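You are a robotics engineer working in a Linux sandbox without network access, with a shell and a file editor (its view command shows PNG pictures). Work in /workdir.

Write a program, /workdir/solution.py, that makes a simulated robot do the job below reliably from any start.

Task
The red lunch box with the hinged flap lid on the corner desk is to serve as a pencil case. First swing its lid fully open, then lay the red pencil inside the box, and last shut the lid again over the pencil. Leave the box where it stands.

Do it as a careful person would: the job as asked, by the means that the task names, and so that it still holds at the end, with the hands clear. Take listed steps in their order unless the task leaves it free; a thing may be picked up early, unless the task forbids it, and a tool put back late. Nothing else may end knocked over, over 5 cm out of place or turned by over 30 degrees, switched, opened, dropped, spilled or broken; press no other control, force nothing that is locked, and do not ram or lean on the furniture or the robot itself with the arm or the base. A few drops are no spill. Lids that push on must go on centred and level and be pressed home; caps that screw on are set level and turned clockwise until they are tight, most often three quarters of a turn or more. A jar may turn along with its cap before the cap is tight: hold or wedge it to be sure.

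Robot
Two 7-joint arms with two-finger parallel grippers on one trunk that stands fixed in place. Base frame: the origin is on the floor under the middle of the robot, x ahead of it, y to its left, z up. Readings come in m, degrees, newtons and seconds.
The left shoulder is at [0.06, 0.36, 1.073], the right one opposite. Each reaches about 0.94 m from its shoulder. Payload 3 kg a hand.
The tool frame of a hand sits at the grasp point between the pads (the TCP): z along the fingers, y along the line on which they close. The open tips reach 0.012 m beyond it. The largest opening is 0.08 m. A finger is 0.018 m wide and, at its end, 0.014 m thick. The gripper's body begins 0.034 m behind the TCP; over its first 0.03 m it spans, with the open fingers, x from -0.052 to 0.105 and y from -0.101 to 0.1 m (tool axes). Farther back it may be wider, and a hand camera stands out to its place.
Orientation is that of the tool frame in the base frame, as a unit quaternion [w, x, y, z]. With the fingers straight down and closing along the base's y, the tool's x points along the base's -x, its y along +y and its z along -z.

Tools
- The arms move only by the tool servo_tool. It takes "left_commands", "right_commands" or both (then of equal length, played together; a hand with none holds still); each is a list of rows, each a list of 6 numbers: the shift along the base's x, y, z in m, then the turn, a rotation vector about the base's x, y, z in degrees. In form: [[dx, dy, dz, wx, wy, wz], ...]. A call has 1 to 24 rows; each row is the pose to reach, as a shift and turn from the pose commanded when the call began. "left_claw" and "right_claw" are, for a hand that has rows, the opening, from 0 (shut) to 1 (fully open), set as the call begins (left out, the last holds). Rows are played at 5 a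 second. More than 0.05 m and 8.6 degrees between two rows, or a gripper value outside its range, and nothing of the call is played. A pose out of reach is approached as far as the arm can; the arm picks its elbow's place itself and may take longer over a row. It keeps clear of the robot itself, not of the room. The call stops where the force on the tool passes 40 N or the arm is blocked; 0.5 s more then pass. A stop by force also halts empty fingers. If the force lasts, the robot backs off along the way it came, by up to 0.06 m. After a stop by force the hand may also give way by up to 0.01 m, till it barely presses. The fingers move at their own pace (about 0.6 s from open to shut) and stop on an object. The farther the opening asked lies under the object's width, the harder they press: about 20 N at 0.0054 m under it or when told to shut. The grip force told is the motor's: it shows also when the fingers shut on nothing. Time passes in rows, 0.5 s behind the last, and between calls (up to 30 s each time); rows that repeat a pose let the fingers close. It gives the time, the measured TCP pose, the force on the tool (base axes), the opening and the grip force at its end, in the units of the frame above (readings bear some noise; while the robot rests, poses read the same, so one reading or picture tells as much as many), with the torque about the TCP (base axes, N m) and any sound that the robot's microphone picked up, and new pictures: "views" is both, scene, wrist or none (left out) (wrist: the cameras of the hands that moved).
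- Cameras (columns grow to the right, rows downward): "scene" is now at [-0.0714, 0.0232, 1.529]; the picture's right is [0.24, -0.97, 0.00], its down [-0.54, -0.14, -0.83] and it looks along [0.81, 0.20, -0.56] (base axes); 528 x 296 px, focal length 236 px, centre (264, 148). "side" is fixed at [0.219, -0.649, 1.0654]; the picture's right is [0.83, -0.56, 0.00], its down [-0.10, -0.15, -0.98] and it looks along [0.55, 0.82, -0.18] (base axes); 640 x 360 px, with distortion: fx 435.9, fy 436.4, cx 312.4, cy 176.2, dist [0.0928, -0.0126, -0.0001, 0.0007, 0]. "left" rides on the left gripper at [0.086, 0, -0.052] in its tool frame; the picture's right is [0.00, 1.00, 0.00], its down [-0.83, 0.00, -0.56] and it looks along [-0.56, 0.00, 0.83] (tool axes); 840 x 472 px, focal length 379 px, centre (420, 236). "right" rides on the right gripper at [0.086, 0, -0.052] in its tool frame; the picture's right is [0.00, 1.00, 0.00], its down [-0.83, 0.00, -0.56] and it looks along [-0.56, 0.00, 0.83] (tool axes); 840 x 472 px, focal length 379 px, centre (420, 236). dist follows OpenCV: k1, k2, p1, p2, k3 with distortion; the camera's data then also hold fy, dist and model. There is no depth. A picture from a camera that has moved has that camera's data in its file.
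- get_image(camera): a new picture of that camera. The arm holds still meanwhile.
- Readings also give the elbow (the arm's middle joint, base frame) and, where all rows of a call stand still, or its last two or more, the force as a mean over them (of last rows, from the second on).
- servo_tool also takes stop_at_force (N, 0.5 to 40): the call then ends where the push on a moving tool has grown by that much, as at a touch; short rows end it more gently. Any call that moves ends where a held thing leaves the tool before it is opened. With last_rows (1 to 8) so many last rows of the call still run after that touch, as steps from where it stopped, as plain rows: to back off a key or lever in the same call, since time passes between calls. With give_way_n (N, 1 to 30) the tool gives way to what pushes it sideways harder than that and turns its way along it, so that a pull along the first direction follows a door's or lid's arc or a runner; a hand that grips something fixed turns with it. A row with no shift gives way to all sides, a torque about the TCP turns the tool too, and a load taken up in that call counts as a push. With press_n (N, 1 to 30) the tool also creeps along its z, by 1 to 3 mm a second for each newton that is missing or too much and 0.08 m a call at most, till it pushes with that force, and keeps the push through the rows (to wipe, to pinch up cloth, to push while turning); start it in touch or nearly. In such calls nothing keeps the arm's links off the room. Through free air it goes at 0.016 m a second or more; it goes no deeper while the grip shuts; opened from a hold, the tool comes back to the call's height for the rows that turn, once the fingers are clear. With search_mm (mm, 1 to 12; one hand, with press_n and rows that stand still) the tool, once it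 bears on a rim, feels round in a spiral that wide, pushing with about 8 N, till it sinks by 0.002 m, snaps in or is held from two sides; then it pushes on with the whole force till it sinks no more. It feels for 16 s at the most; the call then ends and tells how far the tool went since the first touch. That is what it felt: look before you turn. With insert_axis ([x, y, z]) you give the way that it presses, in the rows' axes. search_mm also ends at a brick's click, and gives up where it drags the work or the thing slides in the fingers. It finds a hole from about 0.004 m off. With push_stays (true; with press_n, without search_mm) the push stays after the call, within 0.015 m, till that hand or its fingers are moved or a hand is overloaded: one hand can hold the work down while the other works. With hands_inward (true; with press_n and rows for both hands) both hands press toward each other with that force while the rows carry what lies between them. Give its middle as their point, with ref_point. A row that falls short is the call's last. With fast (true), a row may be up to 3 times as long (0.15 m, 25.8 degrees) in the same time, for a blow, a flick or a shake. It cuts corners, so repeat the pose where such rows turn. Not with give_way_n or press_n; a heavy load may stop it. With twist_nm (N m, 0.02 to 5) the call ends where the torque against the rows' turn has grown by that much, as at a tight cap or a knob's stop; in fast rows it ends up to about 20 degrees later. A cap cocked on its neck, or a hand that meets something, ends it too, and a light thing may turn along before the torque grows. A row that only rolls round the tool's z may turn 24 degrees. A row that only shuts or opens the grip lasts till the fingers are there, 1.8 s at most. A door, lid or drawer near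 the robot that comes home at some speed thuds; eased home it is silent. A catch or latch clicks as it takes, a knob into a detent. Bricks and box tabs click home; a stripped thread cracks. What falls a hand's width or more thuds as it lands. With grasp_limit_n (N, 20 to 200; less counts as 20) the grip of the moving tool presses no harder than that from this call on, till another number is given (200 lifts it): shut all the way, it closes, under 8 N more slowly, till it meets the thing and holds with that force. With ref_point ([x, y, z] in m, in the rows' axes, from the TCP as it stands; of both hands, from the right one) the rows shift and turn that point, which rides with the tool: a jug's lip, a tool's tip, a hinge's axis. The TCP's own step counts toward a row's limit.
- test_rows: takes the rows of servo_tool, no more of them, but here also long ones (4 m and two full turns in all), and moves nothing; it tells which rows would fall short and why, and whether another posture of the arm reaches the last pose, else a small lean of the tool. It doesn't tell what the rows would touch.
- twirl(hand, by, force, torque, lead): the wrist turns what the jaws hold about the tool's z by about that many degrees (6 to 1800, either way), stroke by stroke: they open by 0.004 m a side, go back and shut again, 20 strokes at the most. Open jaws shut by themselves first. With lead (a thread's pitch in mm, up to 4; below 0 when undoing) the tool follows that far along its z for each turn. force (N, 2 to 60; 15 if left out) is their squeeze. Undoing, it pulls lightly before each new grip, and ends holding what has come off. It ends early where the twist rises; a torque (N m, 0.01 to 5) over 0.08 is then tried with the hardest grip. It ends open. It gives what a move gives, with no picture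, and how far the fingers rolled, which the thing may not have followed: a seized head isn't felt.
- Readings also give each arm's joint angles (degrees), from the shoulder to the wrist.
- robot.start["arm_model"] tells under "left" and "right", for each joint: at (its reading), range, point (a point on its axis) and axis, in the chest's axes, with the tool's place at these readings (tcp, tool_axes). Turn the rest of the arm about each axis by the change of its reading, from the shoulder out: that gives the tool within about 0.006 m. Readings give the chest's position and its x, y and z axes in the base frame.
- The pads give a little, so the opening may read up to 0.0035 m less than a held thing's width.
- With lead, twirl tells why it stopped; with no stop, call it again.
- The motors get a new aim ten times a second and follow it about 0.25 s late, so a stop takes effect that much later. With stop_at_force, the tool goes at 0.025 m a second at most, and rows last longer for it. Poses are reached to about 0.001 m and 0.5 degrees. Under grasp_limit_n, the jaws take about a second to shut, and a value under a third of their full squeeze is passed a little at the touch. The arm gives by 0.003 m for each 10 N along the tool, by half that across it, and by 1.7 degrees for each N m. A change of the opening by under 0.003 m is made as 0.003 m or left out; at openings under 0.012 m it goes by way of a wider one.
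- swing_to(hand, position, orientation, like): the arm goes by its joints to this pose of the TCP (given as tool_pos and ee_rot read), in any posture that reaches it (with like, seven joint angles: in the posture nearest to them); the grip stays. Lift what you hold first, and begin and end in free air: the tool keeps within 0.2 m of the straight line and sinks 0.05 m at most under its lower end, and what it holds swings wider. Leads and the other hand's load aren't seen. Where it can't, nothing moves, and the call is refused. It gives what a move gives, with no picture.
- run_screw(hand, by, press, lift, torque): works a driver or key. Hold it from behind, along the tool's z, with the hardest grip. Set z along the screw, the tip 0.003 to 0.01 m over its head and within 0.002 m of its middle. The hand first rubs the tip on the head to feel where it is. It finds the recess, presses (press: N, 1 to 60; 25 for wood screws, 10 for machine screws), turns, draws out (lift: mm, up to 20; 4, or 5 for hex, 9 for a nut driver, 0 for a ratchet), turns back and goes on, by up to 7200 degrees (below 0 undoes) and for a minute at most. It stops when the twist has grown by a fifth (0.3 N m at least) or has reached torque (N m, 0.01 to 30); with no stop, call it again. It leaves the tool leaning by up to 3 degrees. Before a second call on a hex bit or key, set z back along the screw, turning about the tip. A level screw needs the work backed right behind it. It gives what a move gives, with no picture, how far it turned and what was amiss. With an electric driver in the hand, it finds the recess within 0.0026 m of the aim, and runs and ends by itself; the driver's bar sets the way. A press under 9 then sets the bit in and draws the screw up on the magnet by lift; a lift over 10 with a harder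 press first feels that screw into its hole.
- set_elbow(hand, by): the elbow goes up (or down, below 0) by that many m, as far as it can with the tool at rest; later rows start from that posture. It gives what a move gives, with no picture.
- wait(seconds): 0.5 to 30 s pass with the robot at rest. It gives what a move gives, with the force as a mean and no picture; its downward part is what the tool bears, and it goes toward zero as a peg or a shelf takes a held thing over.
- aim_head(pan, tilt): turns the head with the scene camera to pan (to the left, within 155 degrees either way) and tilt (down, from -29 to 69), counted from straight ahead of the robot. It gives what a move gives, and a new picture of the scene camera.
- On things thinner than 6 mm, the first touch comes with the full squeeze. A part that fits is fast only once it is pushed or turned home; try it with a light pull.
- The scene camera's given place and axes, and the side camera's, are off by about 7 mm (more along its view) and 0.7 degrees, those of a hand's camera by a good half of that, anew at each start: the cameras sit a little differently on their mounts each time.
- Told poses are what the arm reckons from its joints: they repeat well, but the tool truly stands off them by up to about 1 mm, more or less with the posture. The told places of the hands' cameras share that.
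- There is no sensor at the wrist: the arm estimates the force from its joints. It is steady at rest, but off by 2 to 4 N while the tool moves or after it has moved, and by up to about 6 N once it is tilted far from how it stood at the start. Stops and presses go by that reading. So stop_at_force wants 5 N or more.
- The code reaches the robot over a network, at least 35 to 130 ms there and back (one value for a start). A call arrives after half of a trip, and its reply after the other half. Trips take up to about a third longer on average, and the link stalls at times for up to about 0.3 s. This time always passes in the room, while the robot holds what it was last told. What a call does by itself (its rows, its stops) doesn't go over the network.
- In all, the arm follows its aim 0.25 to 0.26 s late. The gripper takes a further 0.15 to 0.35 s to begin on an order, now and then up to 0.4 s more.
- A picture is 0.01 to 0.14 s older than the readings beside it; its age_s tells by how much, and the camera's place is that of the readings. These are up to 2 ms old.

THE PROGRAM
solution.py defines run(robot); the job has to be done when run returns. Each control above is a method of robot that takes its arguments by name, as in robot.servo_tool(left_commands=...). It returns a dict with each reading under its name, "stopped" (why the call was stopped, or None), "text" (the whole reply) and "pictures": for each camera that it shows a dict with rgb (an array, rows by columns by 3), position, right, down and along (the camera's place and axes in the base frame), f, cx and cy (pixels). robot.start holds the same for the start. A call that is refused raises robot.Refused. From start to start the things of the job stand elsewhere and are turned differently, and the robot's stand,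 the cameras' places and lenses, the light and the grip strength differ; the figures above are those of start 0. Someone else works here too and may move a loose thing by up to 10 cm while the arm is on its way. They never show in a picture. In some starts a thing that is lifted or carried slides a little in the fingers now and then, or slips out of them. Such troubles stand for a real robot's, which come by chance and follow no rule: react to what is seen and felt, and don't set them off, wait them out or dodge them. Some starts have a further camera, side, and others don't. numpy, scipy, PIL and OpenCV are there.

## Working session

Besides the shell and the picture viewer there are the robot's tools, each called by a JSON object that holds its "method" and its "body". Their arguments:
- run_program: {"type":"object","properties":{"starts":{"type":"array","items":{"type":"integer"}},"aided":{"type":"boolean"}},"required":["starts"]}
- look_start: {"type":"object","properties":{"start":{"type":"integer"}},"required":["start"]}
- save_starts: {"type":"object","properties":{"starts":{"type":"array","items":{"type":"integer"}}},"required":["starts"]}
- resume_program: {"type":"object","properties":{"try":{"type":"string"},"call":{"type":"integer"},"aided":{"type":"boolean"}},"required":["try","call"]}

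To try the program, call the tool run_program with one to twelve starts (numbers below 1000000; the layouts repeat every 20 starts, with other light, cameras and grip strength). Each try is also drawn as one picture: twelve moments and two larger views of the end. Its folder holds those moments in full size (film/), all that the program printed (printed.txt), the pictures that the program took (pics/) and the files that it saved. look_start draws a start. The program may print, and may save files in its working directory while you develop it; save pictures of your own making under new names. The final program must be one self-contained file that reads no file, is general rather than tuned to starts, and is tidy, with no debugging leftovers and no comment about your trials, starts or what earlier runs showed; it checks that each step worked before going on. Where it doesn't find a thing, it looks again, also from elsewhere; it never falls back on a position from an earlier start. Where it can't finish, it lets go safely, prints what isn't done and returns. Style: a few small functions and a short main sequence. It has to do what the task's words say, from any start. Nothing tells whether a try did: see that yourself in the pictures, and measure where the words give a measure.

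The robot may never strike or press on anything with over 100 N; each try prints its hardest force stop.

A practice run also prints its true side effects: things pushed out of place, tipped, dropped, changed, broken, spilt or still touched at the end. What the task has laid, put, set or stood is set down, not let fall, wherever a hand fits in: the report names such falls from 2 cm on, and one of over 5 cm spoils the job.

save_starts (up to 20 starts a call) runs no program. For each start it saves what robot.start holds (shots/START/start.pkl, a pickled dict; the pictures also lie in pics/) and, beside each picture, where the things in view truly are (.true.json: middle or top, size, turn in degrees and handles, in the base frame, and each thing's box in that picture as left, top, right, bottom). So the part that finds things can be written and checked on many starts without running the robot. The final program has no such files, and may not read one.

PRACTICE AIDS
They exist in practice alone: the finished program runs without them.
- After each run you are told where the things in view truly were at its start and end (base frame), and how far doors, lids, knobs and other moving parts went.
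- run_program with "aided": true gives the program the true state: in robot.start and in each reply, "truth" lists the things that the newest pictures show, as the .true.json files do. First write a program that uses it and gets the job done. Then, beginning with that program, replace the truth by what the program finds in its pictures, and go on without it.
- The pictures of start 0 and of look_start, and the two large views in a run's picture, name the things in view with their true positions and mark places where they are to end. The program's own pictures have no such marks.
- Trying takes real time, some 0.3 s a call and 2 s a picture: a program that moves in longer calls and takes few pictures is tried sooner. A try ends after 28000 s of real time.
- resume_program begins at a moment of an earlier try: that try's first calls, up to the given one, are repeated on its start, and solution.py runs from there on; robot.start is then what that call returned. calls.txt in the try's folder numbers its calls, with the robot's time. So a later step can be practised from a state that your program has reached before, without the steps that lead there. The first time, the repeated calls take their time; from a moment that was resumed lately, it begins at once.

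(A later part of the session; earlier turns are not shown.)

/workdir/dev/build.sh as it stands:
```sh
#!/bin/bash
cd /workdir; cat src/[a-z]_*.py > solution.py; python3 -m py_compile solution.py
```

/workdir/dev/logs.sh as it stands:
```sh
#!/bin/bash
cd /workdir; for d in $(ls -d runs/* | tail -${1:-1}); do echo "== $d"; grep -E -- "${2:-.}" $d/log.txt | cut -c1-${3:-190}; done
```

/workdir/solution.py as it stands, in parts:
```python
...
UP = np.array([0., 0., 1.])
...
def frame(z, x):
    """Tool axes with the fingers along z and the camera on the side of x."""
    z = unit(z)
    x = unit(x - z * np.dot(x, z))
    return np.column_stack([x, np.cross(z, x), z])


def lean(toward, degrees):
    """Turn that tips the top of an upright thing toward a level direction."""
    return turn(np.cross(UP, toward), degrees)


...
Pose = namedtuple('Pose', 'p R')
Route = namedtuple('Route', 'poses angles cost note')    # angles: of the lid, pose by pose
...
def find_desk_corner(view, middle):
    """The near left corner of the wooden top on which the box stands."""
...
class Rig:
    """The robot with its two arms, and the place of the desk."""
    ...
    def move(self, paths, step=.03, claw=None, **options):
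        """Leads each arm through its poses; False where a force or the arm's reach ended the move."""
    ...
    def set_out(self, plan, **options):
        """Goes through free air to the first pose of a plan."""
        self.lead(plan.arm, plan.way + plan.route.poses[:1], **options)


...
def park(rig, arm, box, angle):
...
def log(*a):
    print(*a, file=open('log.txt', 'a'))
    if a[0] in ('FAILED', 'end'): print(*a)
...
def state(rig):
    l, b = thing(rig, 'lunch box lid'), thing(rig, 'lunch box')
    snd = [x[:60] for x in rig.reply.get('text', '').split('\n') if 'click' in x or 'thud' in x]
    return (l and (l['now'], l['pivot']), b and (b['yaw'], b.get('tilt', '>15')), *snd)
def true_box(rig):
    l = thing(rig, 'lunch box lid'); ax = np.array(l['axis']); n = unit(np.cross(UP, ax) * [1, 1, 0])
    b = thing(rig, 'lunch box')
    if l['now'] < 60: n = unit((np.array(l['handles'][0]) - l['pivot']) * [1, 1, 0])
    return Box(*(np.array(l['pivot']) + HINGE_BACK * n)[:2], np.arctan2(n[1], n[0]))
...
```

```bash
cd /workdir; bash dev/logs.sh 5 '^[^p]|^psi' 260 | sed 's/; the commanded.*//; s/(the readings.*//'
```

```text
== runs/048_start11
0.007 (8, -1, 1) (36, 30, 20) 6 endsign -1
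grip 0.0609 20.7 ((-0.0, [0.669, -0.049, 0.775]), (6.0, 0))
du 0 -4,11,1@114,-4.4 -7,20,2@115,-3.8 -8,21,1@116,-3.6 -8,22,7@116,-4.8 -9,22,11@117,-5.4 -9,22,17@117,-6.0 0.0598 (6.0, 1)
    -6,20,14@118,-7.9 L10 t2 | -2,19,12@117,-8.5 L9 t3 | -2,20,14@118,-8.2 L10 t4 | -4,22,15@118,-8.1 L10 t4 | -4,21,17@118,-7.3 L13 t5 | 0.0605 shut
du 0.005 0,4,-0@119,-4.1 -2,12,0@121,-4.3 -3,17,2@123,-3.2 -5,18,9@124,-4.5 -5,19,14@124,-5.8 -7,22,16@124,-6.2 0.0587 (3.0, 1)
    -8,23,17@125,-5.6 L9 t2 | -6,20,18@125,-4.5 L10 t3 | -9,24,20@125,-4.2 L12 t4 | -7,21,20@125,-3.8 L12 t4 | -9,21,22@125,-3.3 L14 t5 | 0.0604 shut
== runs/048_start13
0.01 (0, 1, 1) (36, 30, 20) 350 endsign -1
grip 0.0605 35.9 ((-0.0, [0.786, -0.088, 0.775]), (-12.0, 0))
du 0 -1,6,1@114,-4.3 -3,12,1@117,-5.4 -4,18,3@118,-5.0 -4,21,6@119,-6.0 -6,23,11@120,-6.8 -5,23,15@119,-7.6 0.059 (-15.0, 0)
   !! stopped in row 3 (right hand): the held thing left the tool
    -6,22,17@120,-6.7 L4 t1 | -6,21,19@119,-5.6 L13 t2 | -6,22,21@120,-5.1 L16 t2 | -1,2,-0@115,-7.8 L0 t0 | 0.0499 shut
== runs/048_start15
0.018 (0, 1, 1) (36, 30, 10) 109 endsign 1
grip 0.0597 36.0 ((-0.0, [0.638, -0.167, 0.775]), (111.0, 0))
du 0 -2,6,-0@114,-4.6 -3,12,-1@116,-5.3 -6,16,-1@118,-6.3 -6,17,-0@118,-8.8 -3,13,2@120,-10.9 -3,15,5@121,-12.8 0.0582 (112.0, 0)
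    -5,17,7@122,-12.6 L7 t0 | -6,18,9@122,-10.7 L10 t1 | -8,21,12@122,-9.8 L12 t2 | -8,21,14@122,-9.1 L14 t3 | -8,21,15@122,-8.5 L17 t3 | 0.058 shut
   !! stopped in row 10 (right hand): the held thing left the tool
du 0.005 -0,1,-0@118,-4.3 -1,-0,0@121,-4.0 -4,8,3@122,-3.3 -6,10,4@123,-6.0 -6,11,5@124,-8.4 -6,15,6@126,-10.7 0.0508 (119.0, 0)
    -6,15,7@126,-10.7 L10 t0 | 0.0508 shut
== runs/048_start4
0.017 (0, 1, 1) (36, 30, 0) 283 endsign -1
grip 0.0604 36.0 ((-0.0, [0.861, -0.178, 0.775]), (-79.0, 0))
   !! stopped in row 3 (left hand): the force on the tool passed its limit at 40 N 
du 0 -1,6,0@112,-5.0 -3,13,-0@111,-4.9 -5,18,-1@110,-5.3 -4,20,1@110,-7.0 -3,19,4@110,-9.7 1,0,-2@112,-12.1 0.0502 (-90.0, 0)
    -1,18,4@113,-12.4 L5 t0 | 0.0502 shut
== runs/048_start6
0.014 (0, 1, 1) (34, 15, 0) 255 endsign 1
grip 0.0605 41.4 ((-0.0, [0.709, -0.128, 0.775]), (-103.0, 0))
du 0 -1,10,-1@111,-3.6 -5,17,-2@110,-3.7 -7,20,-2@109,-3.4 -7,20,2@110,-7.1 -6,20,10@110,-8.1 -4,21,13@110,-10.9 0.0586 (-101.0, 0)
    -5,18,11@111,-12.0 L6 t0 | -3,19,12@111,-12.2 L9 t1 | -3,21,13@111,-12.8 L10 t2 | -2,19,12@112,-13.2 L12 t3 | -3,19,12@112,-13.4 L10 t4 | 0.0586 shut
   !! stopped in row 3 (left hand): the held thing left the tool
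du 0.005 -1,8,0@117,-3.7 -4,14,-2@117,-4.4 -8,21,-4@116,-4.4 -1,1,0@122,-7.2 -0,5,1@121,-11.4 0,7,3@121,-14.9 0.0494 (-93.0, 0)
    -1,8,3@121,-15.3 L7 t0 | 0.0494 shut
```

```bash
cd /workdir; cat > dev/e39.py <<'E'
def run(robot):
    rig = Rig(robot); box = true_box(rig); left, right = rig.arms
    rig.corner = find_desk_corner(robot.start['pictures']['scene'], box.middle)
    for arm in rig.arms: park(rig, arm, box, 0)
    end = box.side * np.sign(box.side[1]); B = np.array([box.front, end, UP])
    Rs = [lean(-end, 15) @ frame(-UP, -end)]
    p = box.middle - .03 * end + UP * (.075 + .014)
    press = rig.plan(right, [Route([Pose(p + .06 * UP, R), Pose(p + .005 * UP, R)], (0, 0), 0, None) for R in Rs], box)
    rig.set_out(press, claw=0); rig.move({right: press.route.poses[1:]}); rig.move({right: [Pose(p - .01 * UP, Rs[0])]}, step=.003)
    log('press', np.round(right.force), state(rig))
    def pose(u, a, z, out):
        R = lean(out, 50) @ frame(-UP, -out)
        return Pose(box.hinge + B.T @ [u, a, z] - R @ [.009, 0, .012], R)
    plan = rig.plan(left, [Route([pose(.085, .17, .06, end), pose(.085, .115, .01, end)], (0, 0), 0, None)], box)
    log('plan', plan.score); rig.set_out(plan, claw=0); rig.move({left: plan.route.poses[1:]})
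    for z in (10, 7, 4, 2, 1, 0, -1, -2, -3, -4, -6, -9, -13, -18):
        z /= 1000; a = .1035 - (.2 * z if z > 0 else -.12 * z) - .002
        rig.move({left: [pose(.085, .109, z, end), pose(.085, a, z, end)]}, step=.003)
        c = B @ (left.pose.p + left.pose.R @ [.009, 0, .012] - box.hinge) * 1000
        log(np.round(c[1:], 1), round(a * 1000, 1), np.round(B @ left.force, 1), np.round(B @ (right.pose.p - p) * 1000, 1), state(rig)[0][1])
        rig.move({left: [pose(.085, .109, z, end)]}, step=.01)
    rig.move({left: [plan.route.poses[0]]}); rig.move({right: [press.route.poses[0]]})
E
bash dev/build.sh; cat dev/e39.py >> solution.py
```

```text
(no output)
```

{"method": "run_program", "body": {"starts": [19], "aided": true}}

```text
start 19: the program crashed; ended at 16 s after 6 calls; force stops 1, the hardest at 40 N; side effects: lunch box lid is still touched; picture: runs/049_start19/film.png
truly, at the start (base frame, m): lunch box lid middle [0.695, -0.105, 0.797], turned to -0.0 degrees (shut 0.0, open 105.0); pencil middle [0.551, 0.116, 0.734], turned -130.0 degrees; fleece wrap middle [0.77, -0.461, 0.79], its own corners [[1.067, -0.541, 0.765], [0.585, -0.187, 0.658], [0.689, -0.447, 0.42], [0.968, -0.583, 0.594]], 17% lying open; mug cover middle [0.865, 0.179, 0.834], turned 0.0 degrees; lunch box middle [0.698, -0.105, 0.752], turned -91.0 degrees; circuit sketch middle [0.607, 0.164, 0.73], its own corners [[0.499, 0.182, 0.73], [0.581, 0.058, 0.73], [0.714, 0.146, 0.73], [0.633, 0.27, 0.73]], 100% lying open; timing sketch middle [0.662, -0.068, 0.73], its own corners [[0.641, -0.221, 0.73], [0.791, -0.152, 0.73], [0.682, 0.084, 0.73], [0.532, 0.015, 0.731]], 100% lying open; mug middle [0.847, 0.182, 0.773], turned 170.0 degrees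; memory card box middle [0.719, 0.331, 0.741], turned 20.0 degrees; silver first monitor middle [0.975, 0.389, 1.245], turned to 0.0 degrees (shut 0.0, open 25.0); test wire middle [0.834, 0.184, 0.731]; coaster middle [0.719, 0.331, 0.732], turned 0.0 degrees; pen middle [0.871, -0.2, 0.734], turned 0.0 degrees
truly, at the end (base frame, m): lunch box lid middle [0.703, -0.106, 0.797], turned to -0.0 degrees (shut 0.0, open 105.0); pencil middle [0.551, 0.116, 0.734], turned -130.0 degrees; lunch box middle [0.706, -0.106, 0.752], turned -92.0 degrees; timing sketch middle [0.665, -0.068, 0.73], its own corners [[0.643, -0.221, 0.73], [0.794, -0.152, 0.73], [0.686, 0.084, 0.73], [0.536, 0.016, 0.731]], 100% lying open; pen middle [0.871, -0.2, 0.734], turned 0.0 degrees; circuit sketch middle [0.607, 0.164, 0.73], its own corners [[0.499, 0.182, 0.73], [0.581, 0.058, 0.73], [0.714, 0.146, 0.73], [0.633, 0.27, 0.73]], 100% lying open; fleece wrap middle [0.77, -0.461, 0.79], its own corners [[1.067, -0.541, 0.765], [0.585, -0.187, 0.658], [0.689, -0.447, 0.42], [0.968, -0.583, 0.594]], 17% lying open; test wire middle [0.834, 0.184, 0.731]; mug cover middle [0.865, 0.179, 0.834], turned 0.0 degrees; mug middle [0.847, 0.182, 0.773], turned 170.0 degrees; office chair seat middle [0.915, -0.376, 0.556], turned to -0.0 degrees (shut 0.0, open 360.0)
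truly, parts that move: lunch box lid turns from 0 (shut) to 105 (open) degrees: -0 at the start, -0 to -0 on the way, -0 at the end; silver first monitor turns from 0 (shut) to 25 (open) degrees: 0 at the start, 0 to 0 on the way, 0 at the end; office chair seat turns from 0 (shut) to 360 (open) degrees: -0 at the start, -0 to -0 on the way, -0 at the end
Traceback (most recent call last):
  File "solution.py", line 537, in run
    log('plan', plan.score); rig.set_out(plan, claw=0); rig.move({left: plan.route.poses[1:]})
                             ~~~~~~~~~~~^^^^^^^^^^^^^^
  File "solution.py", line 383, in set_out
    self.lead(plan.arm, plan.way + plan.route.poses[:1], **options)
    ~~~~~~~~~^^^^^^^^^^^^^^^^^^^^^^^^^^^^^^^^^^^^^^^^^^^^^^^^^^^^^^
  File "solution.py", line 371, in lead
    raise Failed(f'the {arm.side} hand was stopped on its way')
<run_path>.Failed: the left hand was stopped on its way
```

```bash
cd /workdir; bash dev/logs.sh 1 . 200 | sed 's/; the commanded.*//; s/(the readings.*//'
```

```text
== runs/049_start19
park left 0.017
park right 0.018
press [-2.  0. 16.] ((-0.0, [0.773, -0.106, 0.775]), (-91.0, 0))
plan 0.02244017218106603
   !! stopped in row 2 (right hand): the force on the tool passed its limit at 40 N 
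```

```bash
cd /workdir; ls; ls dev src; wc -l src/*.py; cat src/a_geo.py src/b_arm.py
```

```text
__pycache__
dev
pics
runs
shots
solution.py
src
start0
dev:
build.sh
c1.py
cam.py
diag.py
e1.py
e10.py
e11.py
e12.py
e13.py
e14.py
e15.py
e16.py
e17.py
e18.py
e19.py
e2.py
e20.py
e21.py
e22.py
e23.py
e24.py
e25.py
e26.py
e27.py
e28.py
e29.py
e3.py
e30.py
e31.py
e32.py
e33.py
e34.py
e35.py
e36.py
e37.py
e38.py
e39.py
e4.py
e5.py
e6.py
e7.py
e8.py
e9.py
kin.py
last.sh
lib0.py
logs.sh
m.jpg
mont.py
scenes.png
sides.jpg
summ.py
t.py
t2.py
t3.py
tab.py

src:
a_geo.py
b_arm.py
c_routes.py
d_see.py
e_move.py
f_job.py
z_dev.py
   84 src/a_geo.py
  104 src/b_arm.py
   70 src/c_routes.py
   49 src/d_see.py
   76 src/e_move.py
  122 src/f_job.py
   17 src/z_dev.py
  522 total
"""Open the red lunch box, lay the red pencil in it and shut it again."""
from collections import namedtuple
from itertools import product

import cv2
import numpy as np
from scipy.optimize import least_squares
from scipy.spatial.transform import Rotation

UP = np.array([0., 0., 1.])
DESK = .73
HINGE_Z, HINGE_BACK = .775, .071      # height of the hinge; how far it lies behind the box's middle
HALF_LONG, HALF_WIDE, CORNER = .105, .069, .03
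LID_THICK, LID_OPEN = .03, 105
PENCIL_LONG = .142


class Failed(Exception):
    """A step that could not be done."""


# ---------------------------------------------------------------- geometry

def unit(v):
    return np.asarray(v, float) / np.linalg.norm(v)


def turn(axis, degrees):
    return Rotation.from_rotvec(unit(axis) * degrees, degrees=True).as_matrix()


def frame(z, x):
    """Tool axes with the fingers along z and the camera on the side of x."""
    z = unit(z)
    x = unit(x - z * np.dot(x, z))
    return np.column_stack([x, np.cross(z, x), z])


def lean(toward, degrees):
    """Turn that tips the top of an upright thing toward a level direction."""
    return turn(np.cross(UP, toward), degrees)


def block_distance(points, half, corner=0.):
    """Distance of points from a block about the origin whose upright edges are rounded."""
    d = abs(points) - half + [corner, corner, 0]
    side = np.linalg.norm(np.maximum(d[..., :2], 0), axis=-1) + np.minimum(d[..., :2].max(-1), 0) - corner
    return np.hypot(np.maximum(side, 0), np.maximum(d[..., 2], 0)) + np.minimum(np.maximum(side, d[..., 2]), 0)


def rod_distance(points, a, b):
    along = np.clip((points - a) @ (b - a) / np.dot(b - a, b - a), 0, 1)
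    return np.linalg.norm(points - a - along[..., None] * (b - a), axis=-1)


class Box:
    """Where the box stands: front points from the hinge to the lip, side along the hinge."""

    def __init__(self, x, y, heading):
        self.pose = np.array([x, y, heading])
        self.front = np.array([np.cos(heading), np.sin(heading), 0])
        self.side = np.cross(UP, self.front)
        self.middle = np.array([x, y, DESK])
        self.hinge = np.array([x, y, HINGE_Z]) - HINGE_BACK * self.front

    def lid_axes(self, angle):
        """Columns: from the hinge to the lip, along the hinge, out of the lid's top."""
        return lean(-self.front, angle) @ np.column_stack([self.front, self.side, UP])

    def distance(self, points, angle):
        base = (points - self.middle - .022 * UP) @ self.lid_axes(0)
        lid = (points - self.hinge) @ self.lid_axes(angle) - [HINGE_BACK, 0, LID_THICK / 2]
        return np.minimum(block_distance(base, np.array([HALF_WIDE, HALF_LONG, .022]), CORNER),
                          block_distance(lid, np.array([HALF_WIDE, HALF_LONG, LID_THICK / 2]), CORNER))


def room_distance(points, corner):
    """Distance from the desk top and the furniture around it, which is placed from the desk's near left corner."""
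    p = points - corner
    monitor = block_distance(p - [.49, -.12, .53], np.array([.355, .12, .22]))
    mug = rod_distance(p, np.array([.35, -.36, 0]), np.array([.35, -.36, .06])) - .075
    fleece = rod_distance(p, np.array([.06, -.77, -.03]), np.array([.5, -1.17, .2])) - .04
    chair = rod_distance(p, np.array([.28, -1.04, .15]), np.array([.56, -1.2, .22])) - .09
    return np.minimum.reduce([p[..., 2], monitor, mug, fleece, chair])


# ---------------------------------------------------------------- arms

# Balls (x, y, z, radius in the tool frame) that fill the palm, the camera and the wrist.
HAND = np.array([[0, y, z, r] for y in (-.08, -.04, 0, .04, .08) for z, r in ((-.056, .02), (-.08, .025))]
                + [[-.036, 0, -.064, .02], [.096, 0, -.066, .02], [.055, 0, -.085, .012],
                   [0, -.065, -.125, .028], [0, .065, -.125, .028]]
                + [[0, 0, z, .048] for z in (-.14, -.19, -.245)])
FINGERS = np.array([[0, y, -.006, .02] for y in (-.045, 0, .045)])
RADII = np.r_[[.085] * 4, [.07] * 4, [.06] * 2, HAND[:, 3], FINGERS[:, 3]]
BERTH = RADII + .015 * (np.arange(len(RADII)) < 10)    # the links keep wider of the other arm than the hand does
WRIST_REACH = .719

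Pose = namedtuple('Pose', 'p R')
Route = namedtuple('Route', 'poses angles cost note')    # angles: of the lid, pose by pose
Plan = namedtuple('Plan', 'score arm way route postures')    # way: through free air to the route


class Arm:
    """One arm: its kinematics for many postures at once, its readings and its commanded pose."""

    def __init__(self, start, side):
        model, chest = start['arm_model'][side], np.array(start['chest position'])
        self.side = side
        self.zero, self.axes = np.array(model['at']), np.array(model['axis'])
        self.low, self.high = np.array(model['range']).T
        self.points = chest + model['point']
        self.tool = Pose(chest + model['tcp'], np.array(model['tool_axes']).T)
        self.read(start)
        self.aim = self.pose

    def read(self, reply):
        rotation = Rotation.from_quat(np.roll(reply[self.side + '_ee_rot'], -1))
        self.pose = Pose(np.array(reply[self.side + '_tool_pos']), rotation.as_matrix())
        self.force = np.array(reply[self.side + '_contact_force'])
        self.width = reply[self.side + '_gripper_width']
        self.joints = np.array(reply[self.side + '_joint angles'])

    def forward(self, q):
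        R, shift = np.tile(np.eye(3), (len(q), 1, 1)), np.zeros((len(q), 3))
        points, axes = [], []
        for point, axis, angles in zip(self.points, self.axes, (q - self.zero).T):
            points.append(R @ point + shift)
            axes.append(R @ axis)
            R = R @ Rotation.from_rotvec(np.outer(angles, axis), degrees=True).as_matrix()
            shift = points[-1] - R @ point
        return np.stack(points, 1), np.stack(axes, 1), Pose(R @ self.tool.p + shift, R @ self.tool.R)

    def inverse(self, q, goal, rounds):
        """Postures that reach the goals with the least motion from q, and how far they miss."""
        for _ in range(rounds):
            points, axes, tool = self.forward(q)
            twist = Rotation.from_matrix(goal.R @ tool.R.transpose(0, 2, 1)).as_rotvec()
            miss = np.hstack([goal.p - tool.p, .2 * twist])
            J = np.concatenate([np.cross(axes, tool.p[:, None] - points), .2 * axes], 2)
            step = np.degrees(J @ np.linalg.solve(J.transpose(0, 2, 1) @ J + 1e-4 * np.eye(6), miss[..., None]))
            q = np.clip(q + step[..., 0] / np.maximum(1, abs(step).max(1) / 25), self.low, self.high)
        return q, np.linalg.norm(miss, axis=1)

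    def balls(self, q):
        """Middles of the balls that fill the arm; their sizes are RADII."""
        points, axes, tool = self.forward(q)
        shoulder, elbow, wrist = points[:, 1], points[:, 3], points[:, 5]
        links = [shoulder + (elbow - shoulder) * s for s in (0, .33, .67, 1)]
        links += [elbow + (wrist - elbow) * s for s in (.25, .5, .75, 1)]
        links += [wrist + axes[:, 5] * s for s in (-.055, .055)]
        hand = tool.p[:, None] + np.vstack([HAND, FINGERS])[:, :3] @ tool.R.transpose(0, 2, 1)
        return np.concatenate([np.stack(links, 1), hand], 1)

    def leeway(self, q, box, angle, place, other, free):
        """Room left in each posture, in m; the hand may come close only where it is not to stay free."""
        balls = self.balls(q)
        body = slice(None if free else -len(FINGERS))
        reach = WRIST_REACH - np.linalg.norm(balls[:, 7] - balls[:, 0], axis=1)
        joint = np.minimum(q - self.low, self.high - q).min(1)
        pillar = rod_distance(balls[:, 6:], self.points[0] - .4 * UP, self.points[0]) - RADII[6:] - .12
        folded = np.linalg.norm(balls[:, 10:, None] - balls[:, None, 2:6], axis=3) - RADII[10:, None] - RADII[2:6]
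        apart = np.linalg.norm(balls[:, body, None] - other, axis=3) - BERTH[body, None] - BERTH
        room = (room_distance(balls, place) - RADII)[:, body]
        near = (box.distance(balls, angle) - RADII)[:, body]
        return np.minimum.reduce([2 * reach, joint / 500, pillar.min(1), folded.min((1, 2)) + .02, apart.min((1, 2)),
                                  room.min(1), near.min(1) + (-.005 if free else .015)])

    def plan(self, routes, box, place, other, start=None, handover=False):
        """The route, and the way to it, that leaves the most room; other: the other arm's balls."""
        start = self.joints if start is None else start
        seeds = [self.zero + [swivel, 0, -swivel, 0, 0, 0, roll] for swivel in (-60, 0, 60) for roll in (-170, -60, 50)]
        seeds = np.array([start] + seeds)
        chosen = np.repeat(np.arange(len(routes)), len(seeds))
        goals = [Pose(*(np.array(part)[chosen] for part in zip(*poses))) for poses in zip(*(r.poses for r in routes))]
        end, miss = self.inverse(np.tile(seeds, (len(routes), 1)), goals[0], 20)
        cost = np.array([r.cost for r in routes])[chosen] + abs(end - start).sum(1) * 1e-5
        way = [self.forward(start + (end - start) * s)[2] for s in np.linspace(0, 1, 13)[1:-1]]
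        angles = [routes[0].angles[0]] * len(way) + list(routes[0].angles)
        q, postures, score = np.tile(start, (len(end), 1)), [], np.where(miss < .001, .03, -1.)
        for i, (goal, angle) in enumerate(zip(way + goals, angles)):
            q, miss = self.inverse(q, goal, 4)
            postures.append(q)
            leeway = self.leeway(q, box, angle, place, other + 9 * (handover and i > len(way) + 2), free=i <= len(way))
            score = np.minimum(score, leeway - 5 * miss)
        best = np.argmax(score - cost)
        return Plan((score - cost)[best], self, [Pose(g.p[best], g.R[best]) for g in way], routes[chosen[best]],
                    [q[best] for q in postures[len(way):]])
```

```bash
cd /workdir; cat src/c_routes.py src/d_see.py src/e_move.py
```

```text
# ---------------------------------------------------------------- routes of the hands

HANDOVER = 28    # lid angle at which the second hand takes the lid over


def hook_pose(box, end, pitch, flip, follow, angle=0):
    """Jaws round the lip, the pad nearer to the given end just under it; pitch leans the hand outward."""
    R = lean(box.front, pitch) @ lean(end, 8) @ frame(-UP, flip * box.front)
    ledge = box.hinge + box.lid_axes(angle) @ [.1415 + max(0, pitch - 12) * 3e-4, 0, .0038] - .0033 * end
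    R = lean(-box.front, min(angle, 6) + follow * max(angle - 6, 0)) @ R
    return Pose(ledge - R @ [-.009 * flip, 0, -.005], R)


def hook_route(box, end, pitch, flip, follow):
    p, R = hook_pose(box, end, pitch, flip, follow)
    angles = (6, 14, 22, HANDOVER)
    poses = [Pose(p + .02 * box.front + .08 * UP, R), Pose(p + .015 * box.front, R), Pose(p, R)]
    poses += [hook_pose(box, end, pitch, flip, follow, angle) for angle in angles]
    return Route(poses, (0, 0, 0) + angles, abs(pitch) * 6e-4 + (1 - follow) * .004, (pitch, flip, follow))


def brace_route(box, end, outward, spin, backward):
    """An edge of the shut fingers' tip comes against the end of the box, slantwise across the rim of its base."""
    camera = end * np.sin(np.radians(spin)) - box.front * np.cos(np.radians(spin))
    R = lean(-box.front, backward) @ lean(end, outward) @ frame(-UP, camera)
    corner = min((R @ [x, y, .012] for x in (-.009, .009) for y in (-.014, .014)), key=(end + .1 * UP).dot)
    p = box.hinge + .112 * box.front + .107 * end - .004 * UP - corner
    poses = [Pose(p + .07 * end + .06 * UP, R), Pose(p + .02 * end, R), Pose(p, R)]
    return Route(poses, (0, 0, 0), abs(backward - 10) * 1e-4, (outward, spin, backward))


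def brace_routes(box, end):
    slants = (34, 15), (36, 30), (37, 45), (36, 65)
    return [brace_route(box, end, *slant, backward) for slant in slants for backward in (0, 10, 20)]


def fork_pose(box, end, angle, radius, bearing, dip, slack, out=0.):
    """Open jaws astride the lid's end: bearing turns them toward the lip, dip out of the lid's plane.

    The lower finger lies at the given radius from the hinge, by slack under the rim.
    """
    radial, _, normal = box.lid_axes(angle).T
    away = end * np.cos(np.radians(bearing)) + radial * np.sin(np.radians(bearing))
    z = -away * np.cos(np.radians(dip)) - normal * np.sin(np.radians(dip))
    skew = np.radians(max(0, 55 - angle))
    R = frame(z, (radial - away * np.dot(radial, away)) * np.cos(skew) + normal * np.sin(skew))
    across = R[:, 1] * np.sign(R[:, 1] @ normal)
    finger = box.hinge + radius * radial + (HALF_LONG - CORNER) * end + .012 * away - slack * normal
    return Pose(finger + .04 * across - out * z, R)


def fork_route(box, end, first, last, low, high):
    """Carries the lid from one angle to the other; low and high: fork_pose's shape at the two extremes."""
    def pose(angle, out=0.):
        share = max(0, (angle - HANDOVER) / (LID_OPEN - HANDOVER))
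        return fork_pose(box, end, angle, *(np.array(low) * (1 - share) + np.array(high) * share), out)
    angles = np.linspace(first, last, 10)
    poses = [pose(first, .07), pose(first, .04)] + [pose(angle) for angle in angles] + [pose(last, .05)]
    cost = (abs(low[2]) + abs(high[2])) * 2e-4 + (.1 - low[0]) * .05
    return Route(poses, np.r_[first, first, angles, last], cost, (low, high))


def fork_routes(box, end, first, last):
    lows = [(.1, bearing, dip, .012 + dip * 3e-4) for bearing in (0, 20, 35) for dip in (0, 15)]
    lows += [(.08, 0, dip, .012 + dip * 3e-4) for dip in (0, 15) if first < last]
    highs = [(.105, bearing, dip, .03) for bearing in (15, 40, 65) for dip in (-18, 0, 18)]
    highs += [(.07, 5, dip, .03) for dip in (-18, 0)]
    return [fork_route(box, end, first, last, low, high) for low, high in product(lows, highs)]


# ---------------------------------------------------------------- seeing

def camera_axes(view):
    return np.column_stack([view['right'], view['down'], view['along']])


def project(view, points):
    local = (points - view['position']) @ camera_axes(view)
    return local[..., :2] / np.maximum(local[..., 2:], 1e-3) * view['f'] + [view['cx'], view['cy']]


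def sample(image, pixels):
    pixels = pixels.astype(np.float32)
    return cv2.remap(image, pixels[..., 0], pixels[..., 1], cv2.INTER_LINEAR)


def top_view(view, middle, half, height, cell):
    """The picture laid onto a level square, and the place of each of its cells."""
    steps = np.arange(-half, half, cell)
    x, y = np.meshgrid(middle[0] + steps, middle[1] + steps, indexing='ij')
    places = np.dstack([x, y, np.full_like(x, height)])
    return sample(view['rgb'], project(view, places)), places


def tinted(rgb, low, high, saturation):
    """Mask of the pixels whose hue lies between low and high degrees, red being 0."""
    hue, strength, value = cv2.split(cv2.cvtColor(rgb.astype(np.float32) / 255, cv2.COLOR_RGB2HSV))
    hue = (hue + 180) % 360 - 180
    return ((low < hue) & (hue < high) & (strength > saturation) & (value > .15)).astype(np.uint8)


def patches(mask, opening=1):
    mask = cv2.morphologyEx(mask, cv2.MORPH_OPEN, np.ones((opening, opening), np.uint8))
    count, labels = cv2.connectedComponents(mask)
    return [labels == i for i in range(1, count)]


def find_desk_corner(view, middle):
    """The near left corner of the wooden top on which the box stands."""
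    rgb, places = top_view(view, middle, .9, DESK, .005)
    around = np.linalg.norm(places - middle, axis=2) < .25
    top = max(patches(tinted(rgb, 22, 46, .3), 5), key=lambda patch: (patch & around).sum(), default=None)
    if top is None:
        return None
    points = places[top & (places[..., 0] < middle[0])]
    left = np.percentile(points[:, 1], 99.5)
    return np.array([points[points[:, 1] > left - .015, 0].min(), left, DESK])


# ---------------------------------------------------------------- moving

def twist(a, b):
    return Rotation.from_matrix(b.R @ a.R.T).as_rotvec(degrees=True)


def between(a, b, share):
    return Pose(a.p + (b.p - a.p) * share, Rotation.from_rotvec(twist(a, b) * share, degrees=True).as_matrix() @ a.R)


def shifted(pose, shift):
    return Pose(pose.p + shift, pose.R)


class Rig:
    """The robot with its two arms, and the place of the desk."""

    def __init__(self, robot):
        self.robot = robot
        self.arms = Arm(robot.start, 'left'), Arm(robot.start, 'right')
        self.corner = None
        self.reply = robot.start

    def other(self, arm):
        return self.arms[arm is self.arms[0]]

    def read(self, reply):
        self.reply = reply
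        for arm in self.arms:
            arm.read(reply)
        return reply

    def look(self, camera):
        return self.robot.get_image(camera=camera)['pictures'][camera]

    def move(self, paths, step=.03, claw=None, **options):
        """Leads each arm through its poses; False where a force or the arm's reach ended the move."""
        rows = {arm: [arm.aim] for arm in paths}
        for goals in zip(*paths.values()):
            legs = [(rows[arm][-1], goal) for arm, goal in zip(paths, goals)]
            span = max(max(np.linalg.norm(b.p - a.p), np.linalg.norm(twist(a, b)) * .004) for a, b in legs)
            count = int(span / step) + 1
            for arm, (a, b) in zip(paths, legs):
                rows[arm] += [between(a, b, (i + 1) / count) for i in range(count)]
        for first in range(1, len(rows[arm]), 24):
            for arm in paths:
                part = rows[arm][first:first + 24]
                options[arm.side + '_commands'] = [[*(pose.p - arm.aim.p), *twist(arm.aim, pose)] for pose in part]
                if claw is not None:
                    options[arm.side + '_claw'] = min(claw / .08, 1)
                arm.aim = part[-1]
            reply = self.read(self.robot.servo_tool(**options))
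            if reply['stopped'] or 'out of reach' in reply['text']:
                log('   !!', reply['stopped'], [l for l in reply['text'].split('\n') if 'reach' in l])  #DEV
                for arm in self.arms if reply['stopped'] else paths:
                    arm.aim = arm.pose
                return False
        return True

    def lead(self, arm, poses, **options):
        if not self.move({arm: poses}, **options):
            raise Failed(f'the {arm.side} hand was stopped on its way')

    def grip(self, arm, width, **options):
        self.move({arm: [arm.aim] * 4}, claw=width, **options)

    def plan(self, arm, routes, box, other_joints=None, start=None, handover=False):
        other = self.other(arm)
        balls = other.balls((other.joints if other_joints is None else other_joints)[None])[0]
        return arm.plan(routes, box, self.corner, balls, start, handover)

    def set_out(self, plan, **options):
        """Goes through free air to the first pose of a plan."""
        self.lead(plan.arm, plan.way + plan.route.poses[:1], **options)
```

```bash
cd /workdir; cat src/f_job.py src/z_dev.py dev/build.sh dev/logs.sh; cat dev/e39.py
```

```text
# ---------------------------------------------------------------- the job

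def park(rig, arm, box, angle):
    side = np.sign(arm.points[0, 1])
    routes = [Route([Pose(np.array([x, side * y, 1.02]), frame(-UP, turn(UP, yaw) @ [-1, 0, 0]))], [angle], 0, None)
              for x, y in ((.36, .36), (.33, .22)) for yaw in (0, 90)]
    plan = rig.plan(arm, routes, box)
    log('park', arm.side, round(plan.score, 3))  #DEV
    rig.set_out(plan)


def plan_opening(rig, box):
    """Which hand lifts the lip, and at which end the other one holds the box and takes the lid over."""
    choices = []
    for arm, end, flip, pitches in product(rig.arms, (box.side, -box.side), (1, -1), ((-8, 0, 8),)):
        if end[0] < .75 and end[1] * np.sign(arm.points[0, 1]) < .55:
            routes = [hook_route(box, end, pitch, flip, follow) for pitch in pitches for follow in (1, .5, 0)]
            hook = rig.plan(arm, routes, box)
            if hook.score > -.03:
                brace = rig.plan(rig.other(arm), brace_routes(box, end), box, hook.postures[2])
                choices.append((min(hook.score + .01, brace.score) + .002 * flip, end, hook, brace))
    return max(choices, key=lambda choice: choice[0])


def free_catch(rig, box, end, hook, brace, squeeze):
    """Clamps the box between the hooked hand and the other one and lifts the lip till its pull gives."""
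    lifter, holder = hook.arm, brace.arm
    rig.lead(holder, brace.route.poses[1:2], step=.02)
    rig.move({holder: brace.route.poses[2:3]}, step=.005)
    rest, level = holder.force.copy(), lifter.force[2]
    inward = .33 * box.front - end

    def strain(push, sink, angle):
        goals = {lifter: [shifted(hook_pose(box, end, *hook.route.note, angle), -.4 * push * inward)],
                 holder: [shifted(brace.route.poses[2], .6 * push * inward - .004 * end - sink * UP)]}
        any(rig.move(goals, step=.002) for _ in range(3))
        B = np.array([box.front, end, UP])  #DEV
        log(f'  {push:.3f} {sink:.3f} {angle}', 'H', np.round(B @ (holder.force - rest)), 'L', np.round(B @ lifter.force), round(level - lifter.force[2], 1), lifter.width, state(rig))  #DEV
        return holder.force - rest

    push = sink = 0
    load = np.zeros(3)
    while load @ end < squeeze - 4 and lifter.width > .052 and push < .05:
        push += np.clip((squeeze - load @ end) / 1200, .003, .008)
        load = strain(push, 0, 0)
    pulls = [0]
    for angle in (0, 0, 1.5, 3, 4, 5, 6, 7, 8, 9):
        push += np.clip((squeeze - load @ end) / 1500, -.002, .002)
        sink += np.clip((.65 * squeeze - load[2]) / 2000, 0, .004 if angle == 0 else .0006)
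        load = strain(push, sink, angle)
        pulls.append(level - lifter.force[2])
        freed = angle >= 4 and pulls[-1] < max(4, max(pulls) - 6)
        if freed or lifter.width < .052:
            break
    strain(0, .002, angle * freed)
    rig.lead(holder, brace.route.poses[1::-1])
    return freed


def swing(rig, arm, poses):
    rig.lead(arm, poses, step=.015)


def open_lid(rig, box):
    score, end, hook, brace = plan_opening(rig, box)
    lifter, holder = hook.arm, brace.arm
    log('plan', lifter.side, np.round(end, 2), round(hook.score, 3), hook.route.note, round(brace.score, 3), brace.route.note)  #DEV
    rig.set_out(hook, claw=.08)
    rig.lead(lifter, hook.route.poses[1:2], step=.02)
    rig.lead(lifter, hook.route.poses[2:3], step=.004)
    rig.grip(lifter, .05, grasp_limit_n=200)
    rig.set_out(brace, claw=0)
    any(free_catch(rig, box, end, hook, brace, squeeze) for squeeze in (22, 27))
    rig.lead(holder, [shifted(holder.aim, .06 * UP)])
    if thing(rig, 'lunch box lid')['now'] < 1.5: raise Failed('catch')
    swing(rig, lifter, hook.route.poses[4:])
    log('up', lifter.width, state(rig))  #DEV
    box = true_box(rig)
    fork = rig.plan(holder, fork_routes(box, end, HANDOVER, LID_OPEN), box, handover=True)
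    log('fork', round(fork.score, 3), fork.route.note)  #DEV
    rig.set_out(fork, claw=.08)
    swing(rig, holder, fork.route.poses[1:3])
    log('in', state(rig))  #DEV
    rig.grip(lifter, .08)
    log('let go', state(rig))  #DEV
    if thing(rig, 'lunch box lid')['now'] < 10: raise Failed('handover')
    away = shifted(lifter.aim, .025 * box.front)
    rig.lead(lifter, [away], step=.01)
    rig.lead(lifter, [shifted(away, .02 * box.front + .05 * UP)])
    park(rig, lifter, box, HANDOVER)
    log('parked', state(rig))  #DEV
    for pose in fork.route.poses[3:]:
        swing(rig, holder, [pose])
        log('    sw', state(rig))  #DEV
    park(rig, holder, box, LID_OPEN)


def shut_lid(rig, box):
    fork = max((rig.plan(arm, [route for end in (box.side, -box.side) for route in fork_routes(box, end, LID_OPEN, 15)], box)
                for arm in rig.arms), key=lambda plan: plan.score)
    log('shut', fork.arm.side, round(fork.score, 3), fork.route.note)  #DEV
    rig.set_out(fork, claw=.08)
    for pose in fork.route.poses[1:]:
        swing(rig, fork.arm, [pose])
        log('    sw', state(rig))  #DEV
    park(rig, fork.arm, box, 0)


def run(robot):
    rig = Rig(robot)
    box = true_box(rig)
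    rig.corner = find_desk_corner(robot.start['pictures']['scene'], box.middle)
    try:
        for arm in rig.arms:
            park(rig, arm, box, 0)
        open_lid(rig, box)
        shut_lid(rig, true_box(rig))
    except Failed as failure:
        log('FAILED', failure)
    log('end', state(rig))


def log(*a):
    print(*a, file=open('log.txt', 'a'))
    if a[0] in ('FAILED', 'end'): print(*a)
def thing(rig, name):
    return next((t for t in rig.reply.get('truth', []) if t['name'] == name), None)
def state(rig):
    l, b = thing(rig, 'lunch box lid'), thing(rig, 'lunch box')
    snd = [x[:60] for x in rig.reply.get('text', '').split('\n') if 'click' in x or 'thud' in x]
    return (l and (l['now'], l['pivot']), b and (b['yaw'], b.get('tilt', '>15')), *snd)
def true_box(rig):
    l = thing(rig, 'lunch box lid'); ax = np.array(l['axis']); n = unit(np.cross(UP, ax) * [1, 1, 0])
    b = thing(rig, 'lunch box')
    if l['now'] < 60: n = unit((np.array(l['handles'][0]) - l['pivot']) * [1, 1, 0])
    return Box(*(np.array(l['pivot']) + HINGE_BACK * n)[:2], np.arctan2(n[1], n[0]))
np.set_printoptions(suppress=True, linewidth=200)
#!/bin/bash
cd /workdir; cat src/[a-z]_*.py > solution.py; python3 -m py_compile solution.py
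#!/bin/bash
cd /workdir; for d in $(ls -d runs/* | tail -${1:-1}); do echo "== $d"; grep -E -- "${2:-.}" $d/log.txt | cut -c1-${3:-190}; done
def run(robot):
    rig = Rig(robot); box = true_box(rig); left, right = rig.arms
    rig.corner = find_desk_corner(robot.start['pictures']['scene'], box.middle)
    for arm in rig.arms: park(rig, arm, box, 0)
    end = box.side * np.sign(box.side[1]); B = np.array([box.front, end, UP])
    Rs = [lean(-end, 15) @ frame(-UP, -end)]
    p = box.middle - .03 * end + UP * (.075 + .014)
    press = rig.plan(right, [Route([Pose(p + .06 * UP, R), Pose(p + .005 * UP, R)], (0, 0), 0, None) for R in Rs], box)
    rig.set_out(press, claw=0); rig.move({right: press.route.poses[1:]}); rig.move({right: [Pose(p - .01 * UP, Rs[0])]}, step=.003)
    log('press', np.round(right.force), state(rig))
    def pose(u, a, z, out):
        R = lean(out, 50) @ frame(-UP, -out)
        return Pose(box.hinge + B.T @ [u, a, z] - R @ [.009, 0, .012], R)
    plan = rig.plan(left, [Route([pose(.085, .17, .06, end), pose(.085, .115, .01, end)], (0, 0), 0, None)], box)
    log('plan', plan.score); rig.set_out(plan, claw=0); rig.move({left: plan.route.poses[1:]})
    for z in (10, 7, 4, 2, 1, 0, -1, -2, -3, -4, -6, -9, -13, -18):
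        z /= 1000; a = .1035 - (.2 * z if z > 0 else -.12 * z) - .002
        rig.move({left: [pose(.085, .109, z, end), pose(.085, a, z, end)]}, step=.003)
        c = B @ (left.pose.p + left.pose.R @ [.009, 0, .012] - box.hinge) * 1000
        log(np.round(c[1:], 1), round(a * 1000, 1), np.round(B @ left.force, 1), np.round(B @ (right.pose.p - p) * 1000, 1), state(rig)[0][1])
        rig.move({left: [pose(.085, .109, z, end)]}, step=.01)
    rig.move({left: [plan.route.poses[0]]}); rig.move({right: [press.route.poses[0]]})
```

View /workdir/start0/pics/000_side.png

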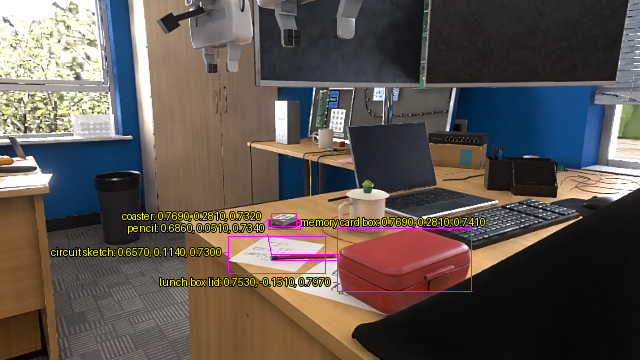

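```bash
cd /workdir; cat shots/0/pics/000_scene.true.json | python3 -m json.tool | head -120; ls runs | tail -30; ls runs/046* runs/046*/film
```

```text
{
    "time_s": 0.0,
    "things": [
        {
            "name": "lunch box lid",
            "centre": [
                0.753,
                -0.151,
                0.797
            ],
            "handles": [
                [
                    0.757,
                    -0.22,
                    0.781
                ]
            ],
            "moves": "turns",
            "axis": [
                -1.0,
                -0.05,
                0.0
            ],
            "pivot": [
                0.749,
                -0.077,
                0.775
            ],
            "now": -0.0,
            "shut_open": [
                0.0,
                105.0
            ],
            "box": [
                330,
                176,
                366,
                216
            ]
        },
        {
            "name": "pencil",
            "centre": [
                0.686,
                0.051,
                0.734
            ],
            "size": [
                0.142,
                0.008,
                0.007
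            ],
            "yaw": -30.0,
            "tilt": 0,
            "foot_top_z": [
                0.73,
                0.738
            ],
            "box": [
                289,
                197,
                309,
                215
            ]
        },
        {
            "name": "circuit sketch",
            "centre": [
                0.657,
                0.114,
                0.73
            ],
            "corners": [
                [
                    0.683,
                    0.22,
                    0.73
                ],
                [
                    0.549,
                    0.132,
                    0.73
                ],
                [
                    0.631,
                    0.008,
                    0.73
                ],
                [
                    0.764,
                    0.096,
                    0.73
                ]
            ],
            "top_z": 0.731,
            "own_corners": [
                [
                    0.549,
                    0.132,
                    0.73
                ],
                [
                    0.631,
                    0.008,
                    0.73
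                ],
                [
                    0.764,
                    0.096,
                    0.73
                ],
                [
                    0.683,
                    0.22,
                    0.73
                ]
            ],
            "lies_open": 1.0,
            "box": [
                263,
042_start15
043_start0
043_start10
043_start11
043_start12
043_start15
043_start19
043_start2
043_start6
044_start11
044_start15
044_start6
045_start19
046_start11
046_start15
046_start6
047_start11
047_start13
047_start14
047_start15
047_start18
047_start4
047_start6
047_start9
048_start11
048_start13
048_start15
048_start4
048_start6
049_start19
runs/046_start11:
calls.txt
film
film.png
log.txt
pics
printed.txt
solution.py

runs/046_start11/film:
00_0s.png
01_8s.png
02_16s.png
03_16s.png
04_26s.png
05_31s.png
06_37s.png
07_43s.png
08_48s.png
09_48s.png
10_56s.png
11_58s.png

runs/046_start15:
calls.txt
film
film.png
log.txt
pics
printed.txt
solution.py

runs/046_start15/film:
00_0s.png
01_7s.png
02_15s.png
03_21s.png
04_28s.png
05_33s.png
06_33s.png
07_39s.png
08_45s.png
09_51s.png
10_57s.png
11_59s.png

runs/046_start6:
calls.txt
film
film.png
log.txt
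pics
printed.txt
solution.py

runs/046_start6/film:
00_0s.png
01_6s.png
02_15s.png
03_15s.png
04_24s.png
05_29s.png
06_35s.png
07_40s.png
08_46s.png
09_46s.png
10_52s.png
11_52s.png
```

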